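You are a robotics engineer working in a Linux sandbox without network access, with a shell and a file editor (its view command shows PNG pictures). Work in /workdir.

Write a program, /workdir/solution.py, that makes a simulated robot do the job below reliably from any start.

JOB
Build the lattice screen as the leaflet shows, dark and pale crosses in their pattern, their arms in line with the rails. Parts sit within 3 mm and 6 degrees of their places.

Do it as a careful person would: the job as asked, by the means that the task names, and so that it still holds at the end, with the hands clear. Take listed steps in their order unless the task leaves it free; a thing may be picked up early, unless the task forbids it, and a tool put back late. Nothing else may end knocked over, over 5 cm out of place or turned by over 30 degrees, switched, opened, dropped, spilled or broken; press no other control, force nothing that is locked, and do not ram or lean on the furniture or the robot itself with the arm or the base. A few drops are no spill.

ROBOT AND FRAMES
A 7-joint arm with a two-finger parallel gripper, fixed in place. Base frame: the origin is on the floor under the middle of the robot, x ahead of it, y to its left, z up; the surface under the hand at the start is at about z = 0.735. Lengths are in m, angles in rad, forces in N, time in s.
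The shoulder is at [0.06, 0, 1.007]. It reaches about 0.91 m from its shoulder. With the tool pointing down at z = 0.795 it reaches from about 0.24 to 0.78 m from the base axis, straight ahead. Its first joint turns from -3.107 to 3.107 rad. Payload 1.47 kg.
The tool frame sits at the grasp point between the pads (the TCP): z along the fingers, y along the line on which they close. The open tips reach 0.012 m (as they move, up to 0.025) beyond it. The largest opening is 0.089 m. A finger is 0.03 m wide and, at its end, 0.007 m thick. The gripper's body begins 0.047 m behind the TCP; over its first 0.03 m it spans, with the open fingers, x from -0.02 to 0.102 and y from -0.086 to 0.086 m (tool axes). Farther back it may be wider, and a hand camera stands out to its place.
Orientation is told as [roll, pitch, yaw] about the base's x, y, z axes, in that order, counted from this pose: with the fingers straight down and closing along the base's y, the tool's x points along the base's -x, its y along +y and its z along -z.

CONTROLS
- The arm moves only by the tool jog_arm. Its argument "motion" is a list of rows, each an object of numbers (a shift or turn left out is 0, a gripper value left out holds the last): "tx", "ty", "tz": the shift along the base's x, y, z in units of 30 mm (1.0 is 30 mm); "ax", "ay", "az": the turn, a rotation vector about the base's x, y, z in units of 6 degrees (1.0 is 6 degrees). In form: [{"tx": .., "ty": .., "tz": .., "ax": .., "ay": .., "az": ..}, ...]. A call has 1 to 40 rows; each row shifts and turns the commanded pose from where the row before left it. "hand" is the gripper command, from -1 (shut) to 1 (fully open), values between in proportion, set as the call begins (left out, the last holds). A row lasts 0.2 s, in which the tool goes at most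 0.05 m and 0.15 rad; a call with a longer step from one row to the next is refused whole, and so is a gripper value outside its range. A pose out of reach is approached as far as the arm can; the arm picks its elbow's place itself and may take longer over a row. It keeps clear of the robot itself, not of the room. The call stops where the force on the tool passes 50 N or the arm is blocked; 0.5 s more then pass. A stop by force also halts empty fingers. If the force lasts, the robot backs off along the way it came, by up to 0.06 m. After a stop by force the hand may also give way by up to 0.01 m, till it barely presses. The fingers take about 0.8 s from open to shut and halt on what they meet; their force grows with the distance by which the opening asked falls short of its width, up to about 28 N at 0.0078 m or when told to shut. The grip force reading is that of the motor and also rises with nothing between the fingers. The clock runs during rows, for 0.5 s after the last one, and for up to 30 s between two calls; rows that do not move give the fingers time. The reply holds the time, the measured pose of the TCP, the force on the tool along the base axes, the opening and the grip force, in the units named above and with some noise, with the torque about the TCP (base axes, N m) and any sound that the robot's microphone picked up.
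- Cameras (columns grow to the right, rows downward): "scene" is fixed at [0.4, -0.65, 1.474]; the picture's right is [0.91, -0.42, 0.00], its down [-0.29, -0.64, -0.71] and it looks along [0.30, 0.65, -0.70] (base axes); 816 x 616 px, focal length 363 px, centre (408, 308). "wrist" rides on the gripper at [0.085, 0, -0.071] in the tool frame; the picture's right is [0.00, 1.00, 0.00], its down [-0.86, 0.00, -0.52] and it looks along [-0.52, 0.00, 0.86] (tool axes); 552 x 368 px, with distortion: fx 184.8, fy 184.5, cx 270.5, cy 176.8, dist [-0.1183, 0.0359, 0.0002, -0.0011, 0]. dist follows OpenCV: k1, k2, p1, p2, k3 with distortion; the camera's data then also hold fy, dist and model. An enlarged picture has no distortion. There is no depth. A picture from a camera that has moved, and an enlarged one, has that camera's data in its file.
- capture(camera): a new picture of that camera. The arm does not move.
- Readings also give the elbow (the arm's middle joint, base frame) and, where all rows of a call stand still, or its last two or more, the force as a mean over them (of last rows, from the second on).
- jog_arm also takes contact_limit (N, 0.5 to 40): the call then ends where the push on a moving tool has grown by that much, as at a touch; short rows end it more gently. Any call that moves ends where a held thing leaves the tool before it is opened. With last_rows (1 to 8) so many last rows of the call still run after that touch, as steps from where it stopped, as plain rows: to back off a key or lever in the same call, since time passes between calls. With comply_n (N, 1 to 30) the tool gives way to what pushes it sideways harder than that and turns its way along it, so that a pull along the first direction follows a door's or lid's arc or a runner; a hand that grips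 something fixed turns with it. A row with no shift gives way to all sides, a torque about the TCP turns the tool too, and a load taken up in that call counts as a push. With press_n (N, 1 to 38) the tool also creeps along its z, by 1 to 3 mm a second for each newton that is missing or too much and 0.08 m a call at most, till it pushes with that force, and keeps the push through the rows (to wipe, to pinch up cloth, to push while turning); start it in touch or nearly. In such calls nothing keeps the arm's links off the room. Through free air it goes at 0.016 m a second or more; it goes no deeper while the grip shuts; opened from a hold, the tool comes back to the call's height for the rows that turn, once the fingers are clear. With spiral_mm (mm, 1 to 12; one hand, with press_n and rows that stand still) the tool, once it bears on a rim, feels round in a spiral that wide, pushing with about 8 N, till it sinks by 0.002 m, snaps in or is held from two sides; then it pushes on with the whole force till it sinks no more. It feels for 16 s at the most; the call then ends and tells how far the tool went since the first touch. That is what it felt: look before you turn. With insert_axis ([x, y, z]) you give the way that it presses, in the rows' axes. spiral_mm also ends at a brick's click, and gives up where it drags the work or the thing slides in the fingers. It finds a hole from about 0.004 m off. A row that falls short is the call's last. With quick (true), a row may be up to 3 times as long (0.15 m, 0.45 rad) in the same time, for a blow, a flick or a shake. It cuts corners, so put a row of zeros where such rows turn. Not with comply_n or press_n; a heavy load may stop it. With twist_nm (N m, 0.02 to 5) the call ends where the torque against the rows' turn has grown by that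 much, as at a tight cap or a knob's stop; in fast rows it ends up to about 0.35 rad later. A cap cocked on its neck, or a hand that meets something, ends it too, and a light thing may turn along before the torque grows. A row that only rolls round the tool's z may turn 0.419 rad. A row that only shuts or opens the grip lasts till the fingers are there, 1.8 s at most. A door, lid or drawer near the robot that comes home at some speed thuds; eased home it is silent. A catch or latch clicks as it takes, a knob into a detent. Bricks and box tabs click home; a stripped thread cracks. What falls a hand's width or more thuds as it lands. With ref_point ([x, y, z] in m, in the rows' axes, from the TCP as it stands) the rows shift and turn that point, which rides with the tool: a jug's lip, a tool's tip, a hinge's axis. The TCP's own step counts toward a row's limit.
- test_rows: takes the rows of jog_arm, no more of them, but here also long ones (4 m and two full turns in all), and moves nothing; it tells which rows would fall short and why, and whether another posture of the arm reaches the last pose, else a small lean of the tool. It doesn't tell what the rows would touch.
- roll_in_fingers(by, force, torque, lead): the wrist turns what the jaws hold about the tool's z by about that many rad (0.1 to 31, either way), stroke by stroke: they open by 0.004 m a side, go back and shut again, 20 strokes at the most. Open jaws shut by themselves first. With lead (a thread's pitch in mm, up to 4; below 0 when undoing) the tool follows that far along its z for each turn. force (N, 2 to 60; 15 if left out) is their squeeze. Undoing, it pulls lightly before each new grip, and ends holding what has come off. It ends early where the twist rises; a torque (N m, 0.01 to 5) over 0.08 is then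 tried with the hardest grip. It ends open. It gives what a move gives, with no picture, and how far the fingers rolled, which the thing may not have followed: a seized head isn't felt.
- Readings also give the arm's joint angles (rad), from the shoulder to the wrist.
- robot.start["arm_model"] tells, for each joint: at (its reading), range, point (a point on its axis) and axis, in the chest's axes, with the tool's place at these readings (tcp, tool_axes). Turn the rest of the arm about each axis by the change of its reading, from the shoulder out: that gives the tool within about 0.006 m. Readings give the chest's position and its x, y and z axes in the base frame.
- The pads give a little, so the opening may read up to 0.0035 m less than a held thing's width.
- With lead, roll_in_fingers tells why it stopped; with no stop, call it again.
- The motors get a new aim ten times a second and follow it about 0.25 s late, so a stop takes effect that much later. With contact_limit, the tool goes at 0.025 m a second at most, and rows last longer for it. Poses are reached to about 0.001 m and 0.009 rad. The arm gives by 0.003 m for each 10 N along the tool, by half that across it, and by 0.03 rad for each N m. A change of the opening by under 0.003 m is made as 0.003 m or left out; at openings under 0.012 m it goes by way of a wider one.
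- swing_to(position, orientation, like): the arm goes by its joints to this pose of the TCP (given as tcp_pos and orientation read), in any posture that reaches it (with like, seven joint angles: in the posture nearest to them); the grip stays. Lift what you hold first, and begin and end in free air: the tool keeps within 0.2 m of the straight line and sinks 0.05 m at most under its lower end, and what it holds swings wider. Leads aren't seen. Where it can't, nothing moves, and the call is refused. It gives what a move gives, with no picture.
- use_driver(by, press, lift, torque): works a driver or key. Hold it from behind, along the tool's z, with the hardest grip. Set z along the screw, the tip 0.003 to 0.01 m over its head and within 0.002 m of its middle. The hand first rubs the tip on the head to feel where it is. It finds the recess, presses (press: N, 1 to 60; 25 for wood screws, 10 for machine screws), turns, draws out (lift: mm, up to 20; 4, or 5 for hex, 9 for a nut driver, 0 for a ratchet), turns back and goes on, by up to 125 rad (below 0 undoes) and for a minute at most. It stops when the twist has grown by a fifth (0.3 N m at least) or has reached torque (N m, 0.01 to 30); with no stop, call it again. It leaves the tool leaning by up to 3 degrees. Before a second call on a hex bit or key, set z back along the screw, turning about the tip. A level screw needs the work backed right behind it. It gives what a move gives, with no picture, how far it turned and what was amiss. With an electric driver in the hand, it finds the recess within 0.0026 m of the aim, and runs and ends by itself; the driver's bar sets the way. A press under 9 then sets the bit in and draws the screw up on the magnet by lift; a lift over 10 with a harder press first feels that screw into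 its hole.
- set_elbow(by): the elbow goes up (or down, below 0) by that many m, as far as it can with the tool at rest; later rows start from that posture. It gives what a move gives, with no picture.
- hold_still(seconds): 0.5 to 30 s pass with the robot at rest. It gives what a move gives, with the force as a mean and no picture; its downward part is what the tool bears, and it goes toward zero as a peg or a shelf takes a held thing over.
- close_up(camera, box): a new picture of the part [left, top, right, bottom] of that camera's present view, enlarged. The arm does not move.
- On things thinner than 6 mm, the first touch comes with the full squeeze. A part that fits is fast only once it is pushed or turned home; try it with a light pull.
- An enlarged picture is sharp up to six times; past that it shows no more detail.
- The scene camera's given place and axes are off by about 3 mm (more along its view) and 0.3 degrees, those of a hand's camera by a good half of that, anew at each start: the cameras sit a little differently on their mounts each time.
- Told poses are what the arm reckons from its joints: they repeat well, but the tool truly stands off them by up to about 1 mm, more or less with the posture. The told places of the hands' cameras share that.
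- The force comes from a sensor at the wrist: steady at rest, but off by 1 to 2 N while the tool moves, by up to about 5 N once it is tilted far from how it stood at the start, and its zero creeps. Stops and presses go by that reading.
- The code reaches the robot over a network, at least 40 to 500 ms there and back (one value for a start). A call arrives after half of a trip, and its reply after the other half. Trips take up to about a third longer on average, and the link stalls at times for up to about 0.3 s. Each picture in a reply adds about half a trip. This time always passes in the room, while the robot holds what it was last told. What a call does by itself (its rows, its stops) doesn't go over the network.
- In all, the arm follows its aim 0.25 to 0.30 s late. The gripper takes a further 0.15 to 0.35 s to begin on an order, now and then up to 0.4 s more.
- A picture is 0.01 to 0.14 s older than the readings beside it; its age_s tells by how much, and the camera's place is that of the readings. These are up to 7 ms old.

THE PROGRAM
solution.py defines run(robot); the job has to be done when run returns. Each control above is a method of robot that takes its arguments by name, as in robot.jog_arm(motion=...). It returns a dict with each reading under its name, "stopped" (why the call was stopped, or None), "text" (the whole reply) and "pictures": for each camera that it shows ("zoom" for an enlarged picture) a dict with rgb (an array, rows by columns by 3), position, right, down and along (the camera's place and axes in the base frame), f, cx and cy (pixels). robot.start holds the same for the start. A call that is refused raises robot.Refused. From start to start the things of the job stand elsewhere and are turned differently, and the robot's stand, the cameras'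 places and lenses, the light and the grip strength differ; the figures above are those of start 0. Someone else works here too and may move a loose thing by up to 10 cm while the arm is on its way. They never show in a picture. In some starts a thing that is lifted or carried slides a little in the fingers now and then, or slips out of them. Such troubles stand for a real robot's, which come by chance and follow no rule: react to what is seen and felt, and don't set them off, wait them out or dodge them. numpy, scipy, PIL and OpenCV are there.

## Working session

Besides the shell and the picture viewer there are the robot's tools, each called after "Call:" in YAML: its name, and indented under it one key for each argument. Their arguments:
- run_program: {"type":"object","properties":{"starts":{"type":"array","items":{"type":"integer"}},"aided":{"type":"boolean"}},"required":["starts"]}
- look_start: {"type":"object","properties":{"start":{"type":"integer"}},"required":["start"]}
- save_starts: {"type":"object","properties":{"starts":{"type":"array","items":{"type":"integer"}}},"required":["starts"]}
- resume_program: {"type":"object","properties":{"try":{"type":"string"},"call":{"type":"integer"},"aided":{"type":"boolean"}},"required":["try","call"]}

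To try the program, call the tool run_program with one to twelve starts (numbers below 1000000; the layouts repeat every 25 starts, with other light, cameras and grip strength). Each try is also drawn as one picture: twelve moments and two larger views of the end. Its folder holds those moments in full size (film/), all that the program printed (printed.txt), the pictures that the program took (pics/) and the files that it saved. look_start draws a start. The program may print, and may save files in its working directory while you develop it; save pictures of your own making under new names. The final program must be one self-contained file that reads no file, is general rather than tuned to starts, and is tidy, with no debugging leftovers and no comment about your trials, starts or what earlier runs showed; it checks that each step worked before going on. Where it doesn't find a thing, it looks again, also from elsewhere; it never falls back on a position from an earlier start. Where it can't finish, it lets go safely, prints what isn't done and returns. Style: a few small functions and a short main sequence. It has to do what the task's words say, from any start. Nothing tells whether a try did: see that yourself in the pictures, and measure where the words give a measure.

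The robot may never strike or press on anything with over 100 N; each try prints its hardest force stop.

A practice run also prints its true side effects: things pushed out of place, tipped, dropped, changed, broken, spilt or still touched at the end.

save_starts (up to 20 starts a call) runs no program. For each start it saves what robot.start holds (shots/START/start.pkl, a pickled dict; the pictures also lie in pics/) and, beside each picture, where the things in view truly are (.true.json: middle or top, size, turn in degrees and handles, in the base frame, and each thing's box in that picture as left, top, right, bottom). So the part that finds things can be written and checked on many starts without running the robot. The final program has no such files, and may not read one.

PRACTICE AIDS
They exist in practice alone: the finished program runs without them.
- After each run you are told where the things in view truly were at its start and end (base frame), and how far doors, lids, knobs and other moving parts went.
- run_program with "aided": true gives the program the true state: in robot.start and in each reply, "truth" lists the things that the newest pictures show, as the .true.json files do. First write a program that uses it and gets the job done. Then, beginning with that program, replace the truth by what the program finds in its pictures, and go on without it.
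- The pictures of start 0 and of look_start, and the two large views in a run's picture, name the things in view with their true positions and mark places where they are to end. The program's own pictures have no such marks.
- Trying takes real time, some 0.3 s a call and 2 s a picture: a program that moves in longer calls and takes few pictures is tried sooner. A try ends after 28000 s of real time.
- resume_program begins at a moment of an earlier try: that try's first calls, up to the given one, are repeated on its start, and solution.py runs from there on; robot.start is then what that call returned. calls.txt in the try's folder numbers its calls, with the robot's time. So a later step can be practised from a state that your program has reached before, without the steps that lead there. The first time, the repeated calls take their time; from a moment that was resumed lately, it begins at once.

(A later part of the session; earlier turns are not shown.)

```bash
    x = unit(where[:3, 0] * (1, 1, 0))
    x *= np.sign(x @ along)
    return frame(where[:3, 3], x, np.cross(Z, x), Z)


def turns_of(kind, where, step=180):
    """The pose turned about its own z axis in all the ways that are as good."""
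    return [where @ pose(turn=angle * DEG * Z) for angle in range(0, 360, 15 if kind == "finial" else step)]


def misfit(kind, where, goal):
    """How far a part stands off its goal, in metres and radians."""
    if kind == "finial":
        angle = np.arccos(min(where[:3, 2] @ goal[:3, 2], 1))
    else:
        angle = min(np.linalg.norm(difference(one, other)[1])
                    for one in alike(kind, where) for other in turns_of(kind, goal))
    return np.linalg.norm(where[:3, 3] - goal[:3, 3]), angle


class Builder:
    def __init__(self, robot):
        self.arm = Arm(robot)
        self.linkage = self.arm.linkage
        self.foot, self.fixed, self.loose, self.slots = None, [], [], []
        self.held, self.in_hand, self.grasp = None, None, None
        self.table, self.pale_tone = TABLE + 0.1, None

    # ---- what is where

    @property
    def placed(self):
        return [slot.part for slot in self.slots if slot.part]

    def things(self, without=None):
        return [thing for thing in self.fixed + self.loose + self.placed if thing is not without]

    def relief(self, without=None, finished=False):
        return Relief(self.things(without) + (self.finished_screen() if finished else []), self.table)

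    def finished_screen(self):
        slots = leaflet_steps(self.foot)
        for slot in slots:
            slot.part = Thing(slot.kind, slot.pose)
        return [slot.part for slot in slots]

    def missing(self):
        """The open slots for which no part has been found."""
        spare, lacking = list(self.loose), []
        for slot in self.slots:
            part = slot.part or next(filter(slot.takes, spare), None)
            if not part:
                lacking.append(slot)
            elif part in spare:
                spare.remove(part)
        return lacking

    def in_range(self, point):
        """Whether a loose part could be at this point."""
        if self.foot:
            x, y, _ = apply(inverse(self.foot.pose), point)
            if y < -0.25 or (abs(x) < 0.19 and y > 0.17):
                return False
        return 0.2 < np.linalg.norm((point - self.linkage.shoulder)[:2]) < 0.95

    # ---- getting about

    def travel(self, goal, relief=None):
        body = hand_points(round(self.arm.gap / (2 * MM)) * 2 * MM)
        if self.held:
            body = np.vstack([body, apply(self.in_hand, self.held.shape.skin)])
        detours = apply(self.foot.pose, [(x, y, 0) for x in (-0.24, 0, 0.24) for y in (-0.14, 0)]) if self.foot else []
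        rows = route(self.linkage, relief or self.relief(), self.arm.aim, goal, body, detours)
        if rows is None:
            raise Mishap("there is no free way")
        for chunk in np.array_split(np.array(rows), -(-len(rows) // 40)):
            if not self.arm.follow(chunk):
                raise Mishap(f"the arm was stopped: {self.arm.reply['stopped']}")
            self.arm.raise_elbow()
        if not self.arm.reached(goal):
            self.arm.aim = self.arm.tool
        self.arm.move(goal, rest=0)

    def view_from(self, tools, relief):
        """Goes to the first of these tool poses that is in free air; tells whether there was one."""
        tools = np.array(tools)
        free = relief.admits(self.linkage, tools)[1] & (relief.margin_at(tools, hand_points(0.09)) > 0.02)
        if free.any():
            self.travel(tools[free.argmax()], relief)
        return free.any()

    def polar(self, azimuth, radius, height, twist, lean=0):
        """A tool pose round the shoulder; without twist the camera looks toward the robot."""
        place = self.linkage.shoulder * (1, 1, 0) + (radius * np.cos(azimuth), radius * np.sin(azimuth), height)
        return pose(place, (azimuth - np.pi - twist) * Z) @ DOWN @ pose(turn=lean * Y)

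    def tour(self, round_):
        """Pictures of the whole table within reach; each round takes them from other places."""
        radius, twists = ((0.53, (-90, 90)), (0.45, (-135, 135)), (0.6, (-30, 30)))[round_ % 3]
        self.arm.grip(0.089)
        relief, views = self.relief(), []
        for twist, azimuths in zip(twists, (range(100, 0, -16), range(0, 101, 16))):
            for azimuth in azimuths:
                tools = [self.polar(azimuth * DEG, radius - inward, height, twist * DEG)
                         for inward in (0, 0.06, 0.12) for height in (1.02, 1.06, 1.1)]
                if self.view_from(tools, relief):
                    views += [self.arm.picture(box) for box in ([15, 25, 292, 210], [250, 25, 527, 210])]
        return views

    # ---- looking for things

    def find_foot(self, views):
        """Finds the screen's foot, and by looks at it from all sides how the camera sits."""
        found = search(views, [rest for rest in RESTS if rest[0] == "foot"], self.in_range)
        note("feet", [(thing.place.round(3), round(thing.support, 2)) for thing in found])
        if not found:
            raise Mishap("the screen's foot is not to be seen")
        self.set_foot(found[0].pose)
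        self.table += 0.1
        relief, looks = self.relief(), []
        out = self.foot.place - self.linkage.shoulder
        for twist, lean in ((90, 0), (90, -30), (45, 25), (0, 0), (0, -20), (-45, 25), (-90, -30), (-90, 0)):
            tool = self.polar(np.arctan2(out[1], out[0]), 0, 0, twist * DEG, lean * DEG)
            camera = tool @ WRIST_CAMERA
            tools = [nudged(tool, self.foot.place - camera[:3, 3] - distance * camera[:3, 2])
                     for distance in (0.26, 0.3, 0.34, 0.38)]
            if self.view_from(tools, relief):
                looks.append(self.arm.picture_of(self.foot.points))
        where = calibrate([(SHAPES["foot"], self.foot.pose, looks)])[0]
        self.set_foot(where)
        racks = [thing for thing in self.fixed if thing.kind.endswith("rack")]
        poses = calibrate([(SHAPES["rail"], self.foot.pose, looks + best_views(views, "rail", where))]
                          + [(rack.shape, rack.pose, best_views(views, rack.kind, rack.pose)) for rack in racks])
        self.set_foot(poses[0])
        note("foot", self.foot.pose.round(4), "mount", (np.concatenate(difference(np.eye(4), View.mount)) * 1000).round(2), fit(SHAPES["rail"], poses[0], looks)[1], [(p[:3, 3] - r.place).round(4) for p, r in zip(poses[1:], racks)])
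        self.slots = leaflet_steps(self.foot)
        return looks

    def set_foot(self, where):
        self.foot = Thing("foot", levelled(where, np.cross(where[:3, 3] - self.linkage.shoulder, Z)))
        self.fixed = [self.foot] + [Thing(kind, self.foot.pose @ place) for kind, place in FURNISHINGS]
        self.table = self.foot.place[2] - 34 * MM

    def take_stock(self, views):
        """Checks the known parts against these pictures, and looks for the missing ones in them."""
        def still_there(thing):
            shown = best_views(views, thing.kind, thing.pose)
            if shown:
                thing.pose, thing.support = fit(thing.shape, thing.pose, shown, 3, 5)
            return thing.sureness > 1

        self.loose = list(filter(still_there, self.loose))
        for slot in self.slots:
            covered = any(other.part and other.kind == "rail" and other.below is slot.below for other in self.slots)
            if slot.part and not covered and not still_there(slot.part):
                slot.part = None
        kinds = {slot.kind for slot in self.missing()}
        found = []
        for thing in search(views, [rest for rest in RESTS if rest[0] in kinds], self.in_range):
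            if not any(thing.overlaps(other) for other in self.things() + found):
                found.append(thing)
        tones = {thing: thing.tone(views) for thing in found if thing.kind == "cross"}
        self.pale_tone = self.pale_tone or max(tones.values(), default=None)
        for thing in found:
            thing.dark = thing in tones and bool(tones[thing] < 0.52 * self.pale_tone)
            note("found", thing.kind, thing.dark, thing.place.round(4), round(thing.support, 2), round(slant(thing.pose) / DEG), round(tones.get(thing, 0)))
            if any(slot.takes(thing) for slot in self.missing()):
                self.loose.append(thing)

    def survey(self):
        views = []
        for round_ in range(3):
            views += self.tour(round_)
            if not self.slots:
                views += self.find_foot(views)
            self.take_stock(views)
            note("missing", [str(slot) for slot in self.missing()])
            if not self.missing():
                break

    def refine(self, thing, views, shift, turn):
        """Corrects a thing's pose from close pictures; tells whether they show it there."""
        others = [other for other in self.loose + self.placed + [self.held] if other and other is not thing
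                  and np.linalg.norm(other.place - thing.place) < other.shape.size + 0.12]
        views = [view.behind(others) for view in views]
        shape = SHAPES["rail"] if thing is self.foot else thing.shape
        where, thing.support = fit(shape, thing.pose, views, shift, turn)
        if thing.sureness < 1.4:
            rough, _ = climb(shape, thing.pose, views, 5 * MM, 8 * MM / shape.size)
            other, support = fit(shape, rough, views, shift, turn)
            if support > thing.support + 0.05:
                where, thing.support = other, support
        note("refine", thing.kind, round(thing.support, 2), (difference(thing.pose, where)[0] / MM).round(1), (difference(thing.pose, where)[1] / DEG).round(1), show(views[-1], shape, where))
        if thing.sureness > 1:
            thing.pose = where
        return thing.sureness > 1

    def look_at_held(self, also=()):
        """Measures how the part lies in the fingers; gives the picture."""
        tool, thing = self.arm.tool, self.held
        if self.arm.gap < self.grasp.width - 5 * MM:
            raise Mishap(f"the {thing.kind} is not in the fingers")
        thing.pose = tool @ self.in_hand
        view = self.arm.picture_of(np.vstack([thing.points, *also]))
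        turn = (0.7, 3, 0.7) if thing.kind in ("rail", "crest") and self.grasp.firm else 3
        trials = grid(np.arange(-12, 13, 3) * MM, np.arange(-9, 19, 3) * MM, np.arange(-30, 31, 3) * DEG)
        slides = pose(trials[:, :1] * X + trials[:, 1:2] * Z, trials[:, 2:] * Y)
        middle = pose(self.in_hand[:3, 3] * (1, 0, 1))
        poses = tool @ middle @ slides @ inverse(middle) @ self.in_hand
        slid = poses[rate(thing.shape, poses, [view], 1.5 * MM).argmax()]
        where, thing.support = fit(thing.shape, thing.pose, [view], (1.5, 1, 1.5), turn, tool)
        other, support = fit(thing.shape, slid, [view], (5, 1, 5), turn, tool, (3, 2.5, 2, 1.5, 1, 1, 0.7, 0.7))
        note("held", thing.kind, round(thing.support, 2), (difference(self.in_hand, inverse(tool) @ where)[0] / MM).round(1), (difference(self.in_hand, inverse(tool) @ where)[1] / DEG).round(1), "slid", round(support, 2), (difference(self.in_hand, inverse(tool) @ other)[0] / MM).round(1), (difference(self.in_hand, inverse(tool) @ other)[1] / DEG).round(1))
        if support > thing.support + 0.04:
            where, thing.support = other, support
        note(show(view, thing.shape, where))
        if thing.sureness > 0.7:
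            thing.pose, self.in_hand = where, inverse(tool) @ where
        return view

    # ---- handling parts

    def pick(self, thing, where, way):
        note("PICK", thing.kind, thing.dark, where[:3, 3].round(4), "firm", way.firm, "cost", round(way.cost, 2), way.width, way.opening, "slant", round(slant(where @ way.tool) / DEG))
        arm, thing.pose = self.arm, where
        arm.grip(way.opening)
        self.travel(backed(thing.pose @ way.tool, APPROACH))
        views = []
        for _ in range(2):
            views.append(arm.picture_of(thing.points))
            before = thing.place.copy()
            if not self.refine(thing, views, 2, 4) or np.linalg.norm(thing.place - before) > 6 * MM:
                raise Mishap(f"the {thing.kind} is not where it was")
            if len(views) == 1:
                arm.move(backed(thing.pose @ way.tool, 35 * MM), rest=0)
            arm.glide(thing.pose @ way.tool, 5 * MM, contact_limit=6)
            if np.linalg.norm(difference(arm.tool, thing.pose @ way.tool)[0]) > 3 * MM:
                raise Mishap(f"the fingers met something at the {thing.kind}")
        arm.grip(0)
        self.loose = [other for other in self.loose if other is not thing]
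        self.held, self.grasp, self.in_hand = thing, way, inverse(arm.tool) @ thing.pose
        self.in_hand[1, 3] = inverse(way.tool)[1, 3]
        arm.move(nudged(arm.aim, 22 * MM * Z), pace=8 * MM)
        self.look_at_held()

    def lower(self, goal):
        """Lets the held part down on its goal until it bears; gives by how much it stays too high."""
        tool = goal @ inverse(self.in_hand)
        self.arm.glide(nudged(tool, 11 * MM * Z), 3 * MM, rest=0, contact_limit=4)
        for limit in (3, 6):
            self.arm.glide(nudged(tool, -4 * MM * Z), 1.2 * MM, rest=0, contact_limit=limit)
            high = self.arm.tool[2, 3] - tool[2, 3]
            if high < 2.5 * MM:
                break
        note("lowered, high by", round(high * 1000, 1))
        return high

    def put(self, goal, bearer=None):
        """Sets the held part on its goal, which may ride on a bearer that is looked at first."""
        arm, thing = self.arm, self.held
        ride = inverse(bearer.pose) @ goal if bearer else None
        self.travel(nudged(goal @ inverse(self.in_hand), HOVER * Z))
        for _ in range(4):
            view = self.look_at_held([apply(goal, lattice((-0.06, -0.02, -0.035), (0.06, 0.02, -0.025), 1))])
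            if bearer and thing.kind != "rail" and self.refine(bearer, [view], 0.7, (0.1, 0.1, 0.3)):
                goal = bearer.pose @ ride
            arm.move(nudged(goal @ inverse(self.in_hand), HOVER * Z), pace=5 * MM, rest=0)
            if self.lower(goal) < 2.5 * MM:
                break
            arm.move(nudged(arm.tool, (goal @ inverse(self.in_hand))[2, 3] * Z + (HOVER - arm.tool[2, 3]) * Z), pace=5 * MM)
        else:
            raise Mishap(f"the {thing.kind} does not go in")
        self.let_go(goal)
        if not self.refine(thing, [arm.picture_of(thing.points)], 1, 3):
            raise Mishap(f"the {thing.kind} did not stay where it was put")

    def let_go(self, where):
        thing, self.held = self.held, None
        thing.pose = where
        self.loose.append(thing)
        self.arm.grip(self.grasp.opening)
        self.arm.move(backed(self.arm.aim, RETREAT), pace=10 * MM)

    def parking(self, thing, relief):
        """(cost, pose) for the places where the part can wait, to be taken firmly later."""
        kind, places = thing.kind, []
        for rack in self.fixed:
            holes = {"cross": HOLES.get(rack.kind, ()), "finial": HOLES.get(rack.kind, ()),
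                     "crest": [0] * (rack.kind == "long rack")}.get(kind, ())
            places += [(0, rack.place[2] + 6 * MM, where) for x in holes for where in turns_of(
                kind, rack.pose @ pose((x * MM, 0, 6 * MM + SEAT[kind])), 15 if kind == "cross" else 180)]
        mat, height = self.fixed[1].pose, -thing.shape.low[2]
        if kind in ("rail", "crest"):
            places += [(1, mat[2, 3], where) for x, y in grid(np.arange(-0.3, 0.31, 0.03), np.arange(-0.21, 0.06, 0.03))
                       for where in turns_of(kind, mat @ pose((x, y, height)), 30)]
        goals = []
        for cost, level, where in places:
            points = apply(where, thing.shape.skin[::3])
            points[:, 2] = np.maximum(points[:, 2], level) + 7.5 * MM
            if relief.margin(points) >= 8 * MM and apply(inverse(mat), points)[:, 1].min() > -0.25:
                goals.append((cost + np.linalg.norm(where[:3, 3] - thing.place), where))
        straight = min(grasps(kind), key=lambda way: way.cost)
        tools = np.array([where for _, where in goals]).reshape(-1, 4, 4) @ straight.tool
        costs = np.minimum(*(workable(self.linkage, relief, tools @ pose(turn=turn * Z), APPROACH) for turn in (0, np.pi)))
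        margins = np.minimum(*(relief.margin_at(tools @ pose(turn=turn * Z), hand_points(straight.opening)[::3]) for turn in (0, np.pi)))
        return [(goal[0] + cost + crowding(margin), goal[1]) for goal, cost, margin in zip(goals, costs, margins)
                if cost < np.inf and margin >= 4 * MM]

    def plan(self, thing, goals, firm):
        """The best pickup that also serves one of the goals, or None."""
        relief, best = self.relief(without=thing), None
        if not goals or relief.margin(thing.points + 14 * MM * Z) == 0:
            return None
        for cost, where, way in pickups(self.linkage, relief, thing, firm)[:40]:
            if best and cost > best[0] - best[1] / 2:
                break
            goal = delivery(self.linkage, relief, goals, way.tool, way.opening)
            if goal and (not best or cost + goal[0] < best[0]):
                best = (cost + goal[0], goal[0], where, way)
        return best and best[2:]

    def deliver(self, goals):
        """The best goal for the part as it really lies in the fingers."""
        goal = delivery(self.linkage, self.relief(), goals, inverse(self.in_hand), self.grasp.opening)
        if not goal:
            raise Mishap(f"the {self.held.kind} lies badly in the fingers")
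        return goal[1]

    def park(self, thing):
        """Moves the part to where it stands upright and is easy to take; tells whether it can."""
        goals = self.parking(thing, self.relief(without=thing, finished=True))
        pickup = self.plan(thing, goals, firm=False)
        note("PARK", thing.kind, thing.place.round(3), len(goals), bool(pickup))
        if pickup:
            self.pick(thing, *pickup)
            self.put(self.deliver(goals))
        return bool(pickup)

    def install(self, slot, thing):
        """Puts the part in its slot; tells whether it can be taken firmly enough for that."""
        goals = [(0, where) for where in turns_of(slot.kind, slot.pose)]
        pickup = self.plan(thing, goals, firm=True)
        if pickup:
            self.pick(thing, *pickup)
            self.put(self.deliver(goals), slot.below.part)
            shift, angle = misfit(slot.kind, thing.pose, slot.pose)
            note("MISFIT", str(slot), round(shift * 1000, 1), round(angle / DEG, 1), thing.place.round(4))
            if shift < 2 * MM and angle < 4 * DEG:
                self.loose.remove(thing)
                slot.part = thing
                if slot.kind == "rail":
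                    thing.pose = levelled(thing.pose, self.foot.pose[:3, 0])
        return bool(pickup)

    def distance_from_screen(self, thing):
        x, y, _ = apply(inverse(self.foot.pose), thing.place)
        return np.hypot(max(abs(x) - 0.1, 0), y)

    def clear_site(self):
        """Parks the parts that the rising screen would shut in."""
        for thing in sorted(self.loose, key=self.distance_from_screen):
            relief = Relief(self.fixed + self.finished_screen(), self.table)
            behind = apply(inverse(self.foot.pose), thing.place)[1] > -0.03
            if self.distance_from_screen(thing) < 0.15 and (behind or thing.kind != "cross"):
                ways = pickups(self.linkage, relief, thing, firm=True)
                if not ways or leeway(relief, ways[0][1] @ ways[0][2].tool, ways[0][2].opening) < 8 * MM or (
                        behind and self.distance_from_screen(thing) < 0.13):
                    self.park(thing)

    def fill(self, slot):
        """Does the next thing that is needed to get a part into this slot."""
        parts = sorted(filter(slot.takes, self.loose), key=self.distance_from_screen)
        if not parts:
            raise Mishap(f"no {slot} is to be seen")
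        around = sorted(self.loose, key=lambda other: np.linalg.norm(other.place - parts[0].place))
        if not (any(self.install(slot, thing) for thing in parts) or any(map(self.park, parts + around[1:4]))):
            raise Mishap(f"no {slot} can be taken")

    def recover(self):
        """Gets the hand empty and clear of everything."""
        arm = self.arm
        if self.held and arm.gap > 5 * MM:
            self.put(self.deliver(self.parking(self.held, self.relief(finished=True))))
        self.held = None
        arm.glide(nudged(backed(arm.tool, 30 * MM), 30 * MM * Z))

    def open_slots(self):
        return [slot for slot in self.slots if not slot.part]


def run(robot):
    builder = Builder(robot)
    for attempt in range(3):
        try:
            if attempt:
                builder.recover()
            builder.survey()
            builder.clear_site()
            for _ in range(60):
                if not builder.open_slots():
                    break
                builder.fill(builder.open_slots()[0])
            break
        except Mishap as mishap:
            print("Looking again:", mishap)
            note("MISHAP", mishap)
    print("Not done:", [str(slot) for slot in builder.open_slots()])
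E
cat > src/z_dev.py <<'E'


_LOG = None
_N = [0]
def note(*a):
    global _LOG
    import time
    if _LOG is None: _LOG = open('log.txt', 'w')
    with np.printoptions(suppress=True, linewidth=250):
        print(f"{time.process_time():.0f}", *(str(x).replace('\n', ' ').replace('np.float64','').replace('array','') for x in a), file=_LOG, flush=True)
def show(view, shape, where):
    _N[0] += 1
    im = np.clip(255 * (np.maximum(view.rgb, 0) / 255) ** 0.65, 0, 255).astype(np.uint8)
    e = shape.outline((inverse(where) @ view.camera)[:3, 3]); P = apply(where, e[:, :3])
    for p, ok in zip(view.project(P), view.sees(P)):
        if abs(p).max() < 5000: cv2.circle(im, tuple(np.round(p * 16).astype(int)), 9, (0, 255, 0) if ok else (255, 0, 0), -1, cv2.LINE_AA, 4)
    cv2.imwrite(f'fit{_N[0]:03d}.jpg', im[..., ::-1])
    return f'fit{_N[0]:03d}'
E
sed -i 's/where, _ = climb(shape, where, views, 3 \* MM, 7 \* MM \/ shape.size)/where, _ = climb(shape, where, views, 3 * MM, 7 * MM \/ shape.size)/' src/d_find.py
./build.sh; python3 - <<'E'
import time; t=time.time()
from sol_dev import *
print(time.time()-t)
for k in ('cross','finial','rail','crest'):
    t=time.time(); g=grasps(k); print(k,len(g),sum(x.firm for x in g),sorted({round(x.opening*1000) for x in g}),round(time.time()-t,1),len(SHAPES[k].skin),len(SHAPES[k].filling))
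print(len(hand_points(0.03)),len(SHAPES['mat'].points))
E
```

```text
0.5950343608856201
cross 1116 10 [28, 30, 32, 34, 46, 48, 50, 54] 0.2 1970 436
finial 1320 120 [32] 0.1 1012 268
rail 1904 10 [38, 40, 42, 44, 46, 48, 50] 0.2 632 4760
crest 588 20 [26, 28, 30, 32, 34, 36, 38, 40, 42, 44, 46, 48, 50, 52, 54, 56] 0.1 539 1896
2054 97060
```

```bash
cd /workdir; ls; cat build.sh; wc -l src/*.py; cat src/a_geometry.py
```

```text
a.txt
build.sh
exp1.py
exp2.py
exp_lib.py
found0.pkl
found1.pkl
found10.pkl
found11.pkl
found2.pkl
found3.pkl
found4.pkl
found5.pkl
found7.pkl
found8.pkl
found9.pkl
lib0.py
lib1.py
log.txt
m.png
m2.png
mont.py
pics
runs
shots
show_true.py
sol_dev.py
solution.py
src
start0
t8.py
t_fin.py
t_find.py
t_fit.py
t_hand.py
t_scan.py
t_shape.py
t_star.py
ut.py
#!/bin/bash
cd /workdir; cat src/[a-z]_*.py > sol_dev.py
  264 src/a_geometry.py
  230 src/b_vision.py
  129 src/c_arm.py
  115 src/d_find.py
  203 src/e_plan.py
  451 src/f_build.py
   18 src/z_dev.py
 1410 total
"""Builds the lattice screen of the leaflet from the loose parts on the table.

Parts are found by matching their outlines in pictures of the hand camera. Poses
are 4x4 matrices in the robot's base frame; lengths are in metres.
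"""
import copy
import functools
import itertools
from dataclasses import dataclass

import cv2
import numpy as np
from scipy.spatial.transform import Rotation

MM = 0.001
DEG = np.pi / 180
X, Y, Z = np.eye(3)


# ---------------------------------------------------------------- poses

def unit(v):
    return v / (np.linalg.norm(v, axis=-1, keepdims=True) + 1e-12)


def pose(place=(0, 0, 0), turn=(0, 0, 0)):
    """Poses from places and rotation vectors; takes arrays of them as well."""
    place, turn = np.broadcast_arrays(np.asarray(place, float), np.asarray(turn, float))
    result = np.zeros(place.shape[:-1] + (4, 4))
    matrices = Rotation.from_rotvec(turn.reshape(-1, 3).copy()).as_matrix()
    result[..., :3, :3] = matrices.reshape(place.shape[:-1] + (3, 3))
    result[..., :3, 3] = place
    result[..., 3, 3] = 1
    return result


def frame(place, x, y, z):
    result = np.eye(4)
    result[:3] = np.column_stack([x, y, z, place])
    return result


def inverse(t):
    return np.linalg.inv(t)


def apply(t, points):
    return np.asarray(points) @ t[:3, :3].T + t[:3, 3]


def nudged(t, shift=(0, 0, 0), turn=(0, 0, 0)):
    """The pose shifted, and turned about its own origin, along the outer axes."""
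    result = pose(shift, turn) @ np.where(np.arange(4) < 3, t, np.eye(4))
    result[..., :3, 3] += t[..., :3, 3]
    return result


def difference(a, b):
    """Shift and rotation vector that take pose a to pose b."""
    return b[:3, 3] - a[:3, 3], Rotation.from_matrix(b[:3, :3] @ a[:3, :3].T).as_rotvec()


def grid(*axes):
    return np.stack(np.meshgrid(*axes, indexing="ij"), -1).reshape(-1, len(axes))


def lattice(low, high, step):
    """Points that fill a box from wall to wall, at most step apart."""
    return grid(*(np.linspace(a, b, int(np.ceil((b - a) / step)) + 1) for a, b in zip(low, high)))


def backed(tool, distance):
    return tool @ pose(-distance * Z)


def slant(where):
    """The angle of a pose's z axis from the vertical, up or down."""
    return np.arccos(np.minimum(abs(where[..., 2, 2]), 1))


# ---------------------------------------------------------------- shapes

def line_samples(a, b, face1, face2, sharp, step):
    """Rows of point, tangent, the normals of both faces, and whether it is a crease."""
    count = max(1, round(np.linalg.norm(b - a) / step))
    along = (np.arange(count) + 0.5)[:, None] / count
    rest = np.tile(np.r_[unit(b - a), face1, face2, sharp], (count, 1))
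    return np.hstack([a + along * (b - a), rest])


class Lathe:
    """A turned body; its profile lists (height, radius) in mm from bottom to top."""

    def __init__(self, profile, place=np.eye(4), facets=36):
        self.place = place
        self.height, self.radius = np.array(profile, float).T * MM
        z = np.r_[self.height[0], self.height, self.height[-1]]
        r = np.r_[0, self.radius, 0]
        slopes = unit(np.c_[np.diff(z), -np.diff(r)])
        half = np.pi / facets
        rows = []
        for angle in np.arange(facets) * 2 * half:
            before, out, middle, after = (np.array([np.cos(a), np.sin(a), 0]) for a in
                                          (angle - half, angle, angle + half, angle + 2 * half))
            for i in range(1, len(z) - 1):
                below, above = (s[0] * middle + s[1] * Z for s in slopes[i - 1:i + 1])
                rows.append(line_samples(r[i] * out + z[i] * Z, r[i] * after + z[i] * Z,
                                         below, above, below @ above < 0.8, 2 * MM))
                if i < len(z) - 2 and slopes[i, 0] > 0.1:
                    rows.append(line_samples(r[i] * out + z[i] * Z, r[i + 1] * out + z[i + 1] * Z,
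                                             slopes[i, 0] * before + slopes[i, 1] * Z, above, 0, MM))
        self.edges = np.vstack(rows)

    def contains(self, p):
        radius = np.interp(p[..., 2], self.height, self.radius, left=0, right=0)
        return np.hypot(p[..., 0], p[..., 1]) < radius - 0.25 * MM


class Slab:
    """A board with a flat bottom; its top lists (x, height) in mm, and may have holes."""

    def __init__(self, top, bottom, thickness, holes=(), bore=8.5, place=np.eye(4)):
        self.place = place
        self.x, self.top = np.array(top, float).T * MM
        self.bottom, self.half = bottom * MM, thickness * MM / 2
        corners = np.c_[np.r_[self.x[0], self.x, self.x[-1]], np.zeros(len(self.x) + 2),
                        np.r_[self.bottom, self.top, self.bottom]]
        following = np.roll(corners, -1, axis=0)
        normals = np.cross(unit(following - corners), Y)
        rows = []
        for i, (a, b) in enumerate(zip(corners, following)):
            rows.append(line_samples(a - self.half * Y, a + self.half * Y, normals[i - 1], normals[i],
                                     normals[i - 1] @ normals[i] < 0.8, 2 * MM))
            for side in (-Y, Y):
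                rows.append(line_samples(a + self.half * side, b + self.half * side,
                                         normals[i], side, 1, 2 * MM))
        angles = np.linspace(0, 2 * np.pi, 25)
        rim = np.c_[np.cos(angles), np.sin(angles), 0 * angles] * bore * MM / 2
        for x, (z, face) in itertools.product(holes, ((self.top[0], Z), (self.bottom, -Z))):
            ring = rim + (x * MM, 0, z)
            rows += [line_samples(a, b, face, -face, 1, MM) for a, b in zip(ring, ring[1:])]
            for row in rows[-24:]:
                row[:, 9:12] = 0
        self.edges = np.vstack(rows)

    def contains(self, p):
        top = np.interp(p[..., 0], self.x, self.top, left=-1, right=-1)
        skin = 0.25 * MM
        return ((abs(p[..., 1]) < self.half - skin) & (abs(p[..., 0]) < self.x[-1] - skin)
                & (p[..., 2] > self.bottom + skin) & (p[..., 2] < top - skin))


class Shape:
    """A rigid part made of lathes and slabs, with the edges that a camera can see of it."""

    SIGHTS = unit(np.random.default_rng(0).normal(size=(700, 3)))
    SAMPLES = 72

    def __init__(self, *bodies):
        self.bodies = [(body, inverse(body.place)) for body in bodies]
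        rows = []
        for body in bodies:
            edges = body.edges.copy()
            edges[:, :12] = (edges[:, :12].reshape(-1, 4, 3) @ body.place[:3, :3].T).reshape(-1, 12)
            edges[:, :3] += body.place[:3, 3]
            rows.append(edges)
        edges = np.vstack(rows)
        self.edges = edges[~self.contains(edges[:, :3])]
        self.size = np.linalg.norm(self.edges[:, :3], axis=1).max()
        self.low, self.high = self.edges[:, :3].min(axis=0), self.edges[:, :3].max(axis=0)
        points = lattice(self.low + 0.3 * MM, self.high - 0.3 * MM, 3 * MM)
        self.filling = points[self.contains(points)]
        cells = np.round(self.edges[:, :3] / (1.5 * MM))
        self.skin = self.edges[np.unique(cells, axis=0, return_index=True)[1], :3]
        self.points = np.vstack([self.filling, self.skin])
        self.sketches = np.full((len(self.SIGHTS), self.SAMPLES, 6), np.nan, np.float32)

    def contains(self, points):
        return np.any([body.contains(apply(back, points)) for body, back in self.bodies], axis=0)

    def outline(self, eye, creases=True):
        """Points and tangents of the edges in sight of the eye, in the part's frame."""
        sight = unit(eye - self.edges[:, :3])
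        first, second = (np.einsum("ij,ij->i", self.edges[:, k:k + 3], sight) > 0.01 for k in (6, 9))
        shown = (first != second) | (first & second & (self.edges[:, 12] > 0) & creases)
        edges, sight = self.edges[shown], sight[shown]
        steps = np.r_[1:12:1.0, 12:40:2.0, 40:80:4.0] * MM
        hidden = self.contains(edges[:, None, :3] + sight[:, None] * steps[:, None]).any(axis=1)
        return edges[~hidden, :6]

    def sketch(self, sights):
        """A few outline samples for each direction of sight, worked out when first needed."""
        nearest = np.argmax(sights @ self.SIGHTS.T, axis=1)
        for i in np.unique(nearest[np.isnan(self.sketches[nearest, 0, 0])]):
            edges = self.outline(self.SIGHTS[i] * 0.3, creases=False)
            self.sketches[i] = edges[np.random.default_rng(i).permutation(len(edges))[
                np.arange(self.SAMPLES) % len(edges)]]
        return self.sketches[nearest]


def bar(length, width, height, holes=(), bore=8.5, lift=0):
    top = [(-length / 2, height / 2 + lift), (length / 2, height / 2 + lift)]
    return Slab(top, lift - height / 2, width, holes, bore)


def mirrored(half):
    return [(-a, b) for a, b in reversed(half) if a] + list(half)


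def peg(foot):
    return [(foot, 2.6), (foot + 2, 3.95), (foot + 8, 3.95)]


SPINDLE = [(0, 10.15), (3.6, 9.8), (7.8, 7.7), (11, 4.05), (15.5, 6.9), (20, 4.35), (23, 8), (26, 8),
           (26.001, 3.95), (32, 3.95), (34, 2.6)]
ARMS = [(9, 4), (12, 2.9), (17, 5.7), (21.5, 2.9), (24, 3.9)]
GABLE = [(0, 24), (12.5, 16.2), (27.6, 9.7), (41.5, 3.2), (50, -6.2)]
BUD = [(-13.999, 9), (-11.3, 9), (-7.5, 4.5), (-1.2, 9.3), (5.6, 10), (15.4, 4.7), (22, 1.5)]
HOLES = {"rail": (-75, -25, 25, 75), "rack": (-80, 0, 80), "long rack": (-95, -25, 25, 95)}
SHAPES = {
    "cross": Shape(Lathe(mirrored(SPINDLE)), Lathe(mirrored(ARMS), pose(turn=90 * DEG * Y))),
    "finial": Shape(Lathe(peg(-22) + BUD)),
    "crest": Shape(Slab(mirrored(GABLE), -16, 14),
                   *(Lathe(peg(-24), pose((x * MM, 0, 0))) for x in (-25, 25))),
    "rail": Shape(bar(200, 26, 18, HOLES["rail"])),
    "rack": Shape(bar(200, 24, 12, HOLES["rack"], 9.5)),
    "long rack": Shape(bar(220, 24, 12, HOLES["long rack"], 9.5)),
    "foot": Shape(bar(248, 88.5, 15, lift=-16.5), bar(200, 26, 18, HOLES["rail"])),
    "mat": Shape(bar(770, 545, 2, lift=-1)),
    "leaflet": Shape(bar(424, 300, 4)),
}


# ---------------------------------------------------------------- hand

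DOWN = frame((0, 0, 0), -X, Y, -Z)
WRIST_CAMERA = frame((0.085, 0, -0.071), Y, (-0.856, 0, -0.517), (-0.517, 0, 0.856))


def fingertip(gap):
    """How far the fingers reach beyond the grasp point at this opening."""
    return np.sqrt(0.055 ** 2 - (gap / 2 - 0.009) ** 2) - 0.030


def hand_boxes(gap):
    """Boxes that enclose the hand, as low and high bounds along the tool's axes."""
    g, t = gap / 2 / MM, fingertip(gap) / MM
    finger = [(-15, 15, g, g + 7, t - 14, t), (-15, 15, g, g + 12, t - 40, t - 12),
              (-12, 12, g, g + 22, t - 52, t - 34), (-12, 12, g, g + 35, t - 72, t - 48),
              (-12, 12, 30, max(g + 42, 72), -100, -47)]
    other = [(x0, x1, -y1, -y0, z0, z1) for x0, x1, y0, y1, z0, z1 in finger]
    body = [(-24, 24, -56, 56, -90, -47), (-42, 42, -52, 52, -190, -85), (-62, -30, -25, 25, -150, -85)]
    camera = [(68, 104, -16, 16, -100, -60), (30, 85, -7, 7, -135, -80)]
    return np.reshape(finger + other + body + camera, (-1, 3, 2)) * MM


@functools.cache
def hand_points(gap):
    """Points on the walls of the hand's boxes, closer together on the fingers."""
    walls = []
    for box in hand_boxes(gap):
        points = lattice(*box.T, 6 * MM if box[2, 1] > -30 * MM else 11 * MM)
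        walls.append(points[np.isclose(points[..., None], box).any(axis=(1, 2))])
    return np.vstack(walls)
```

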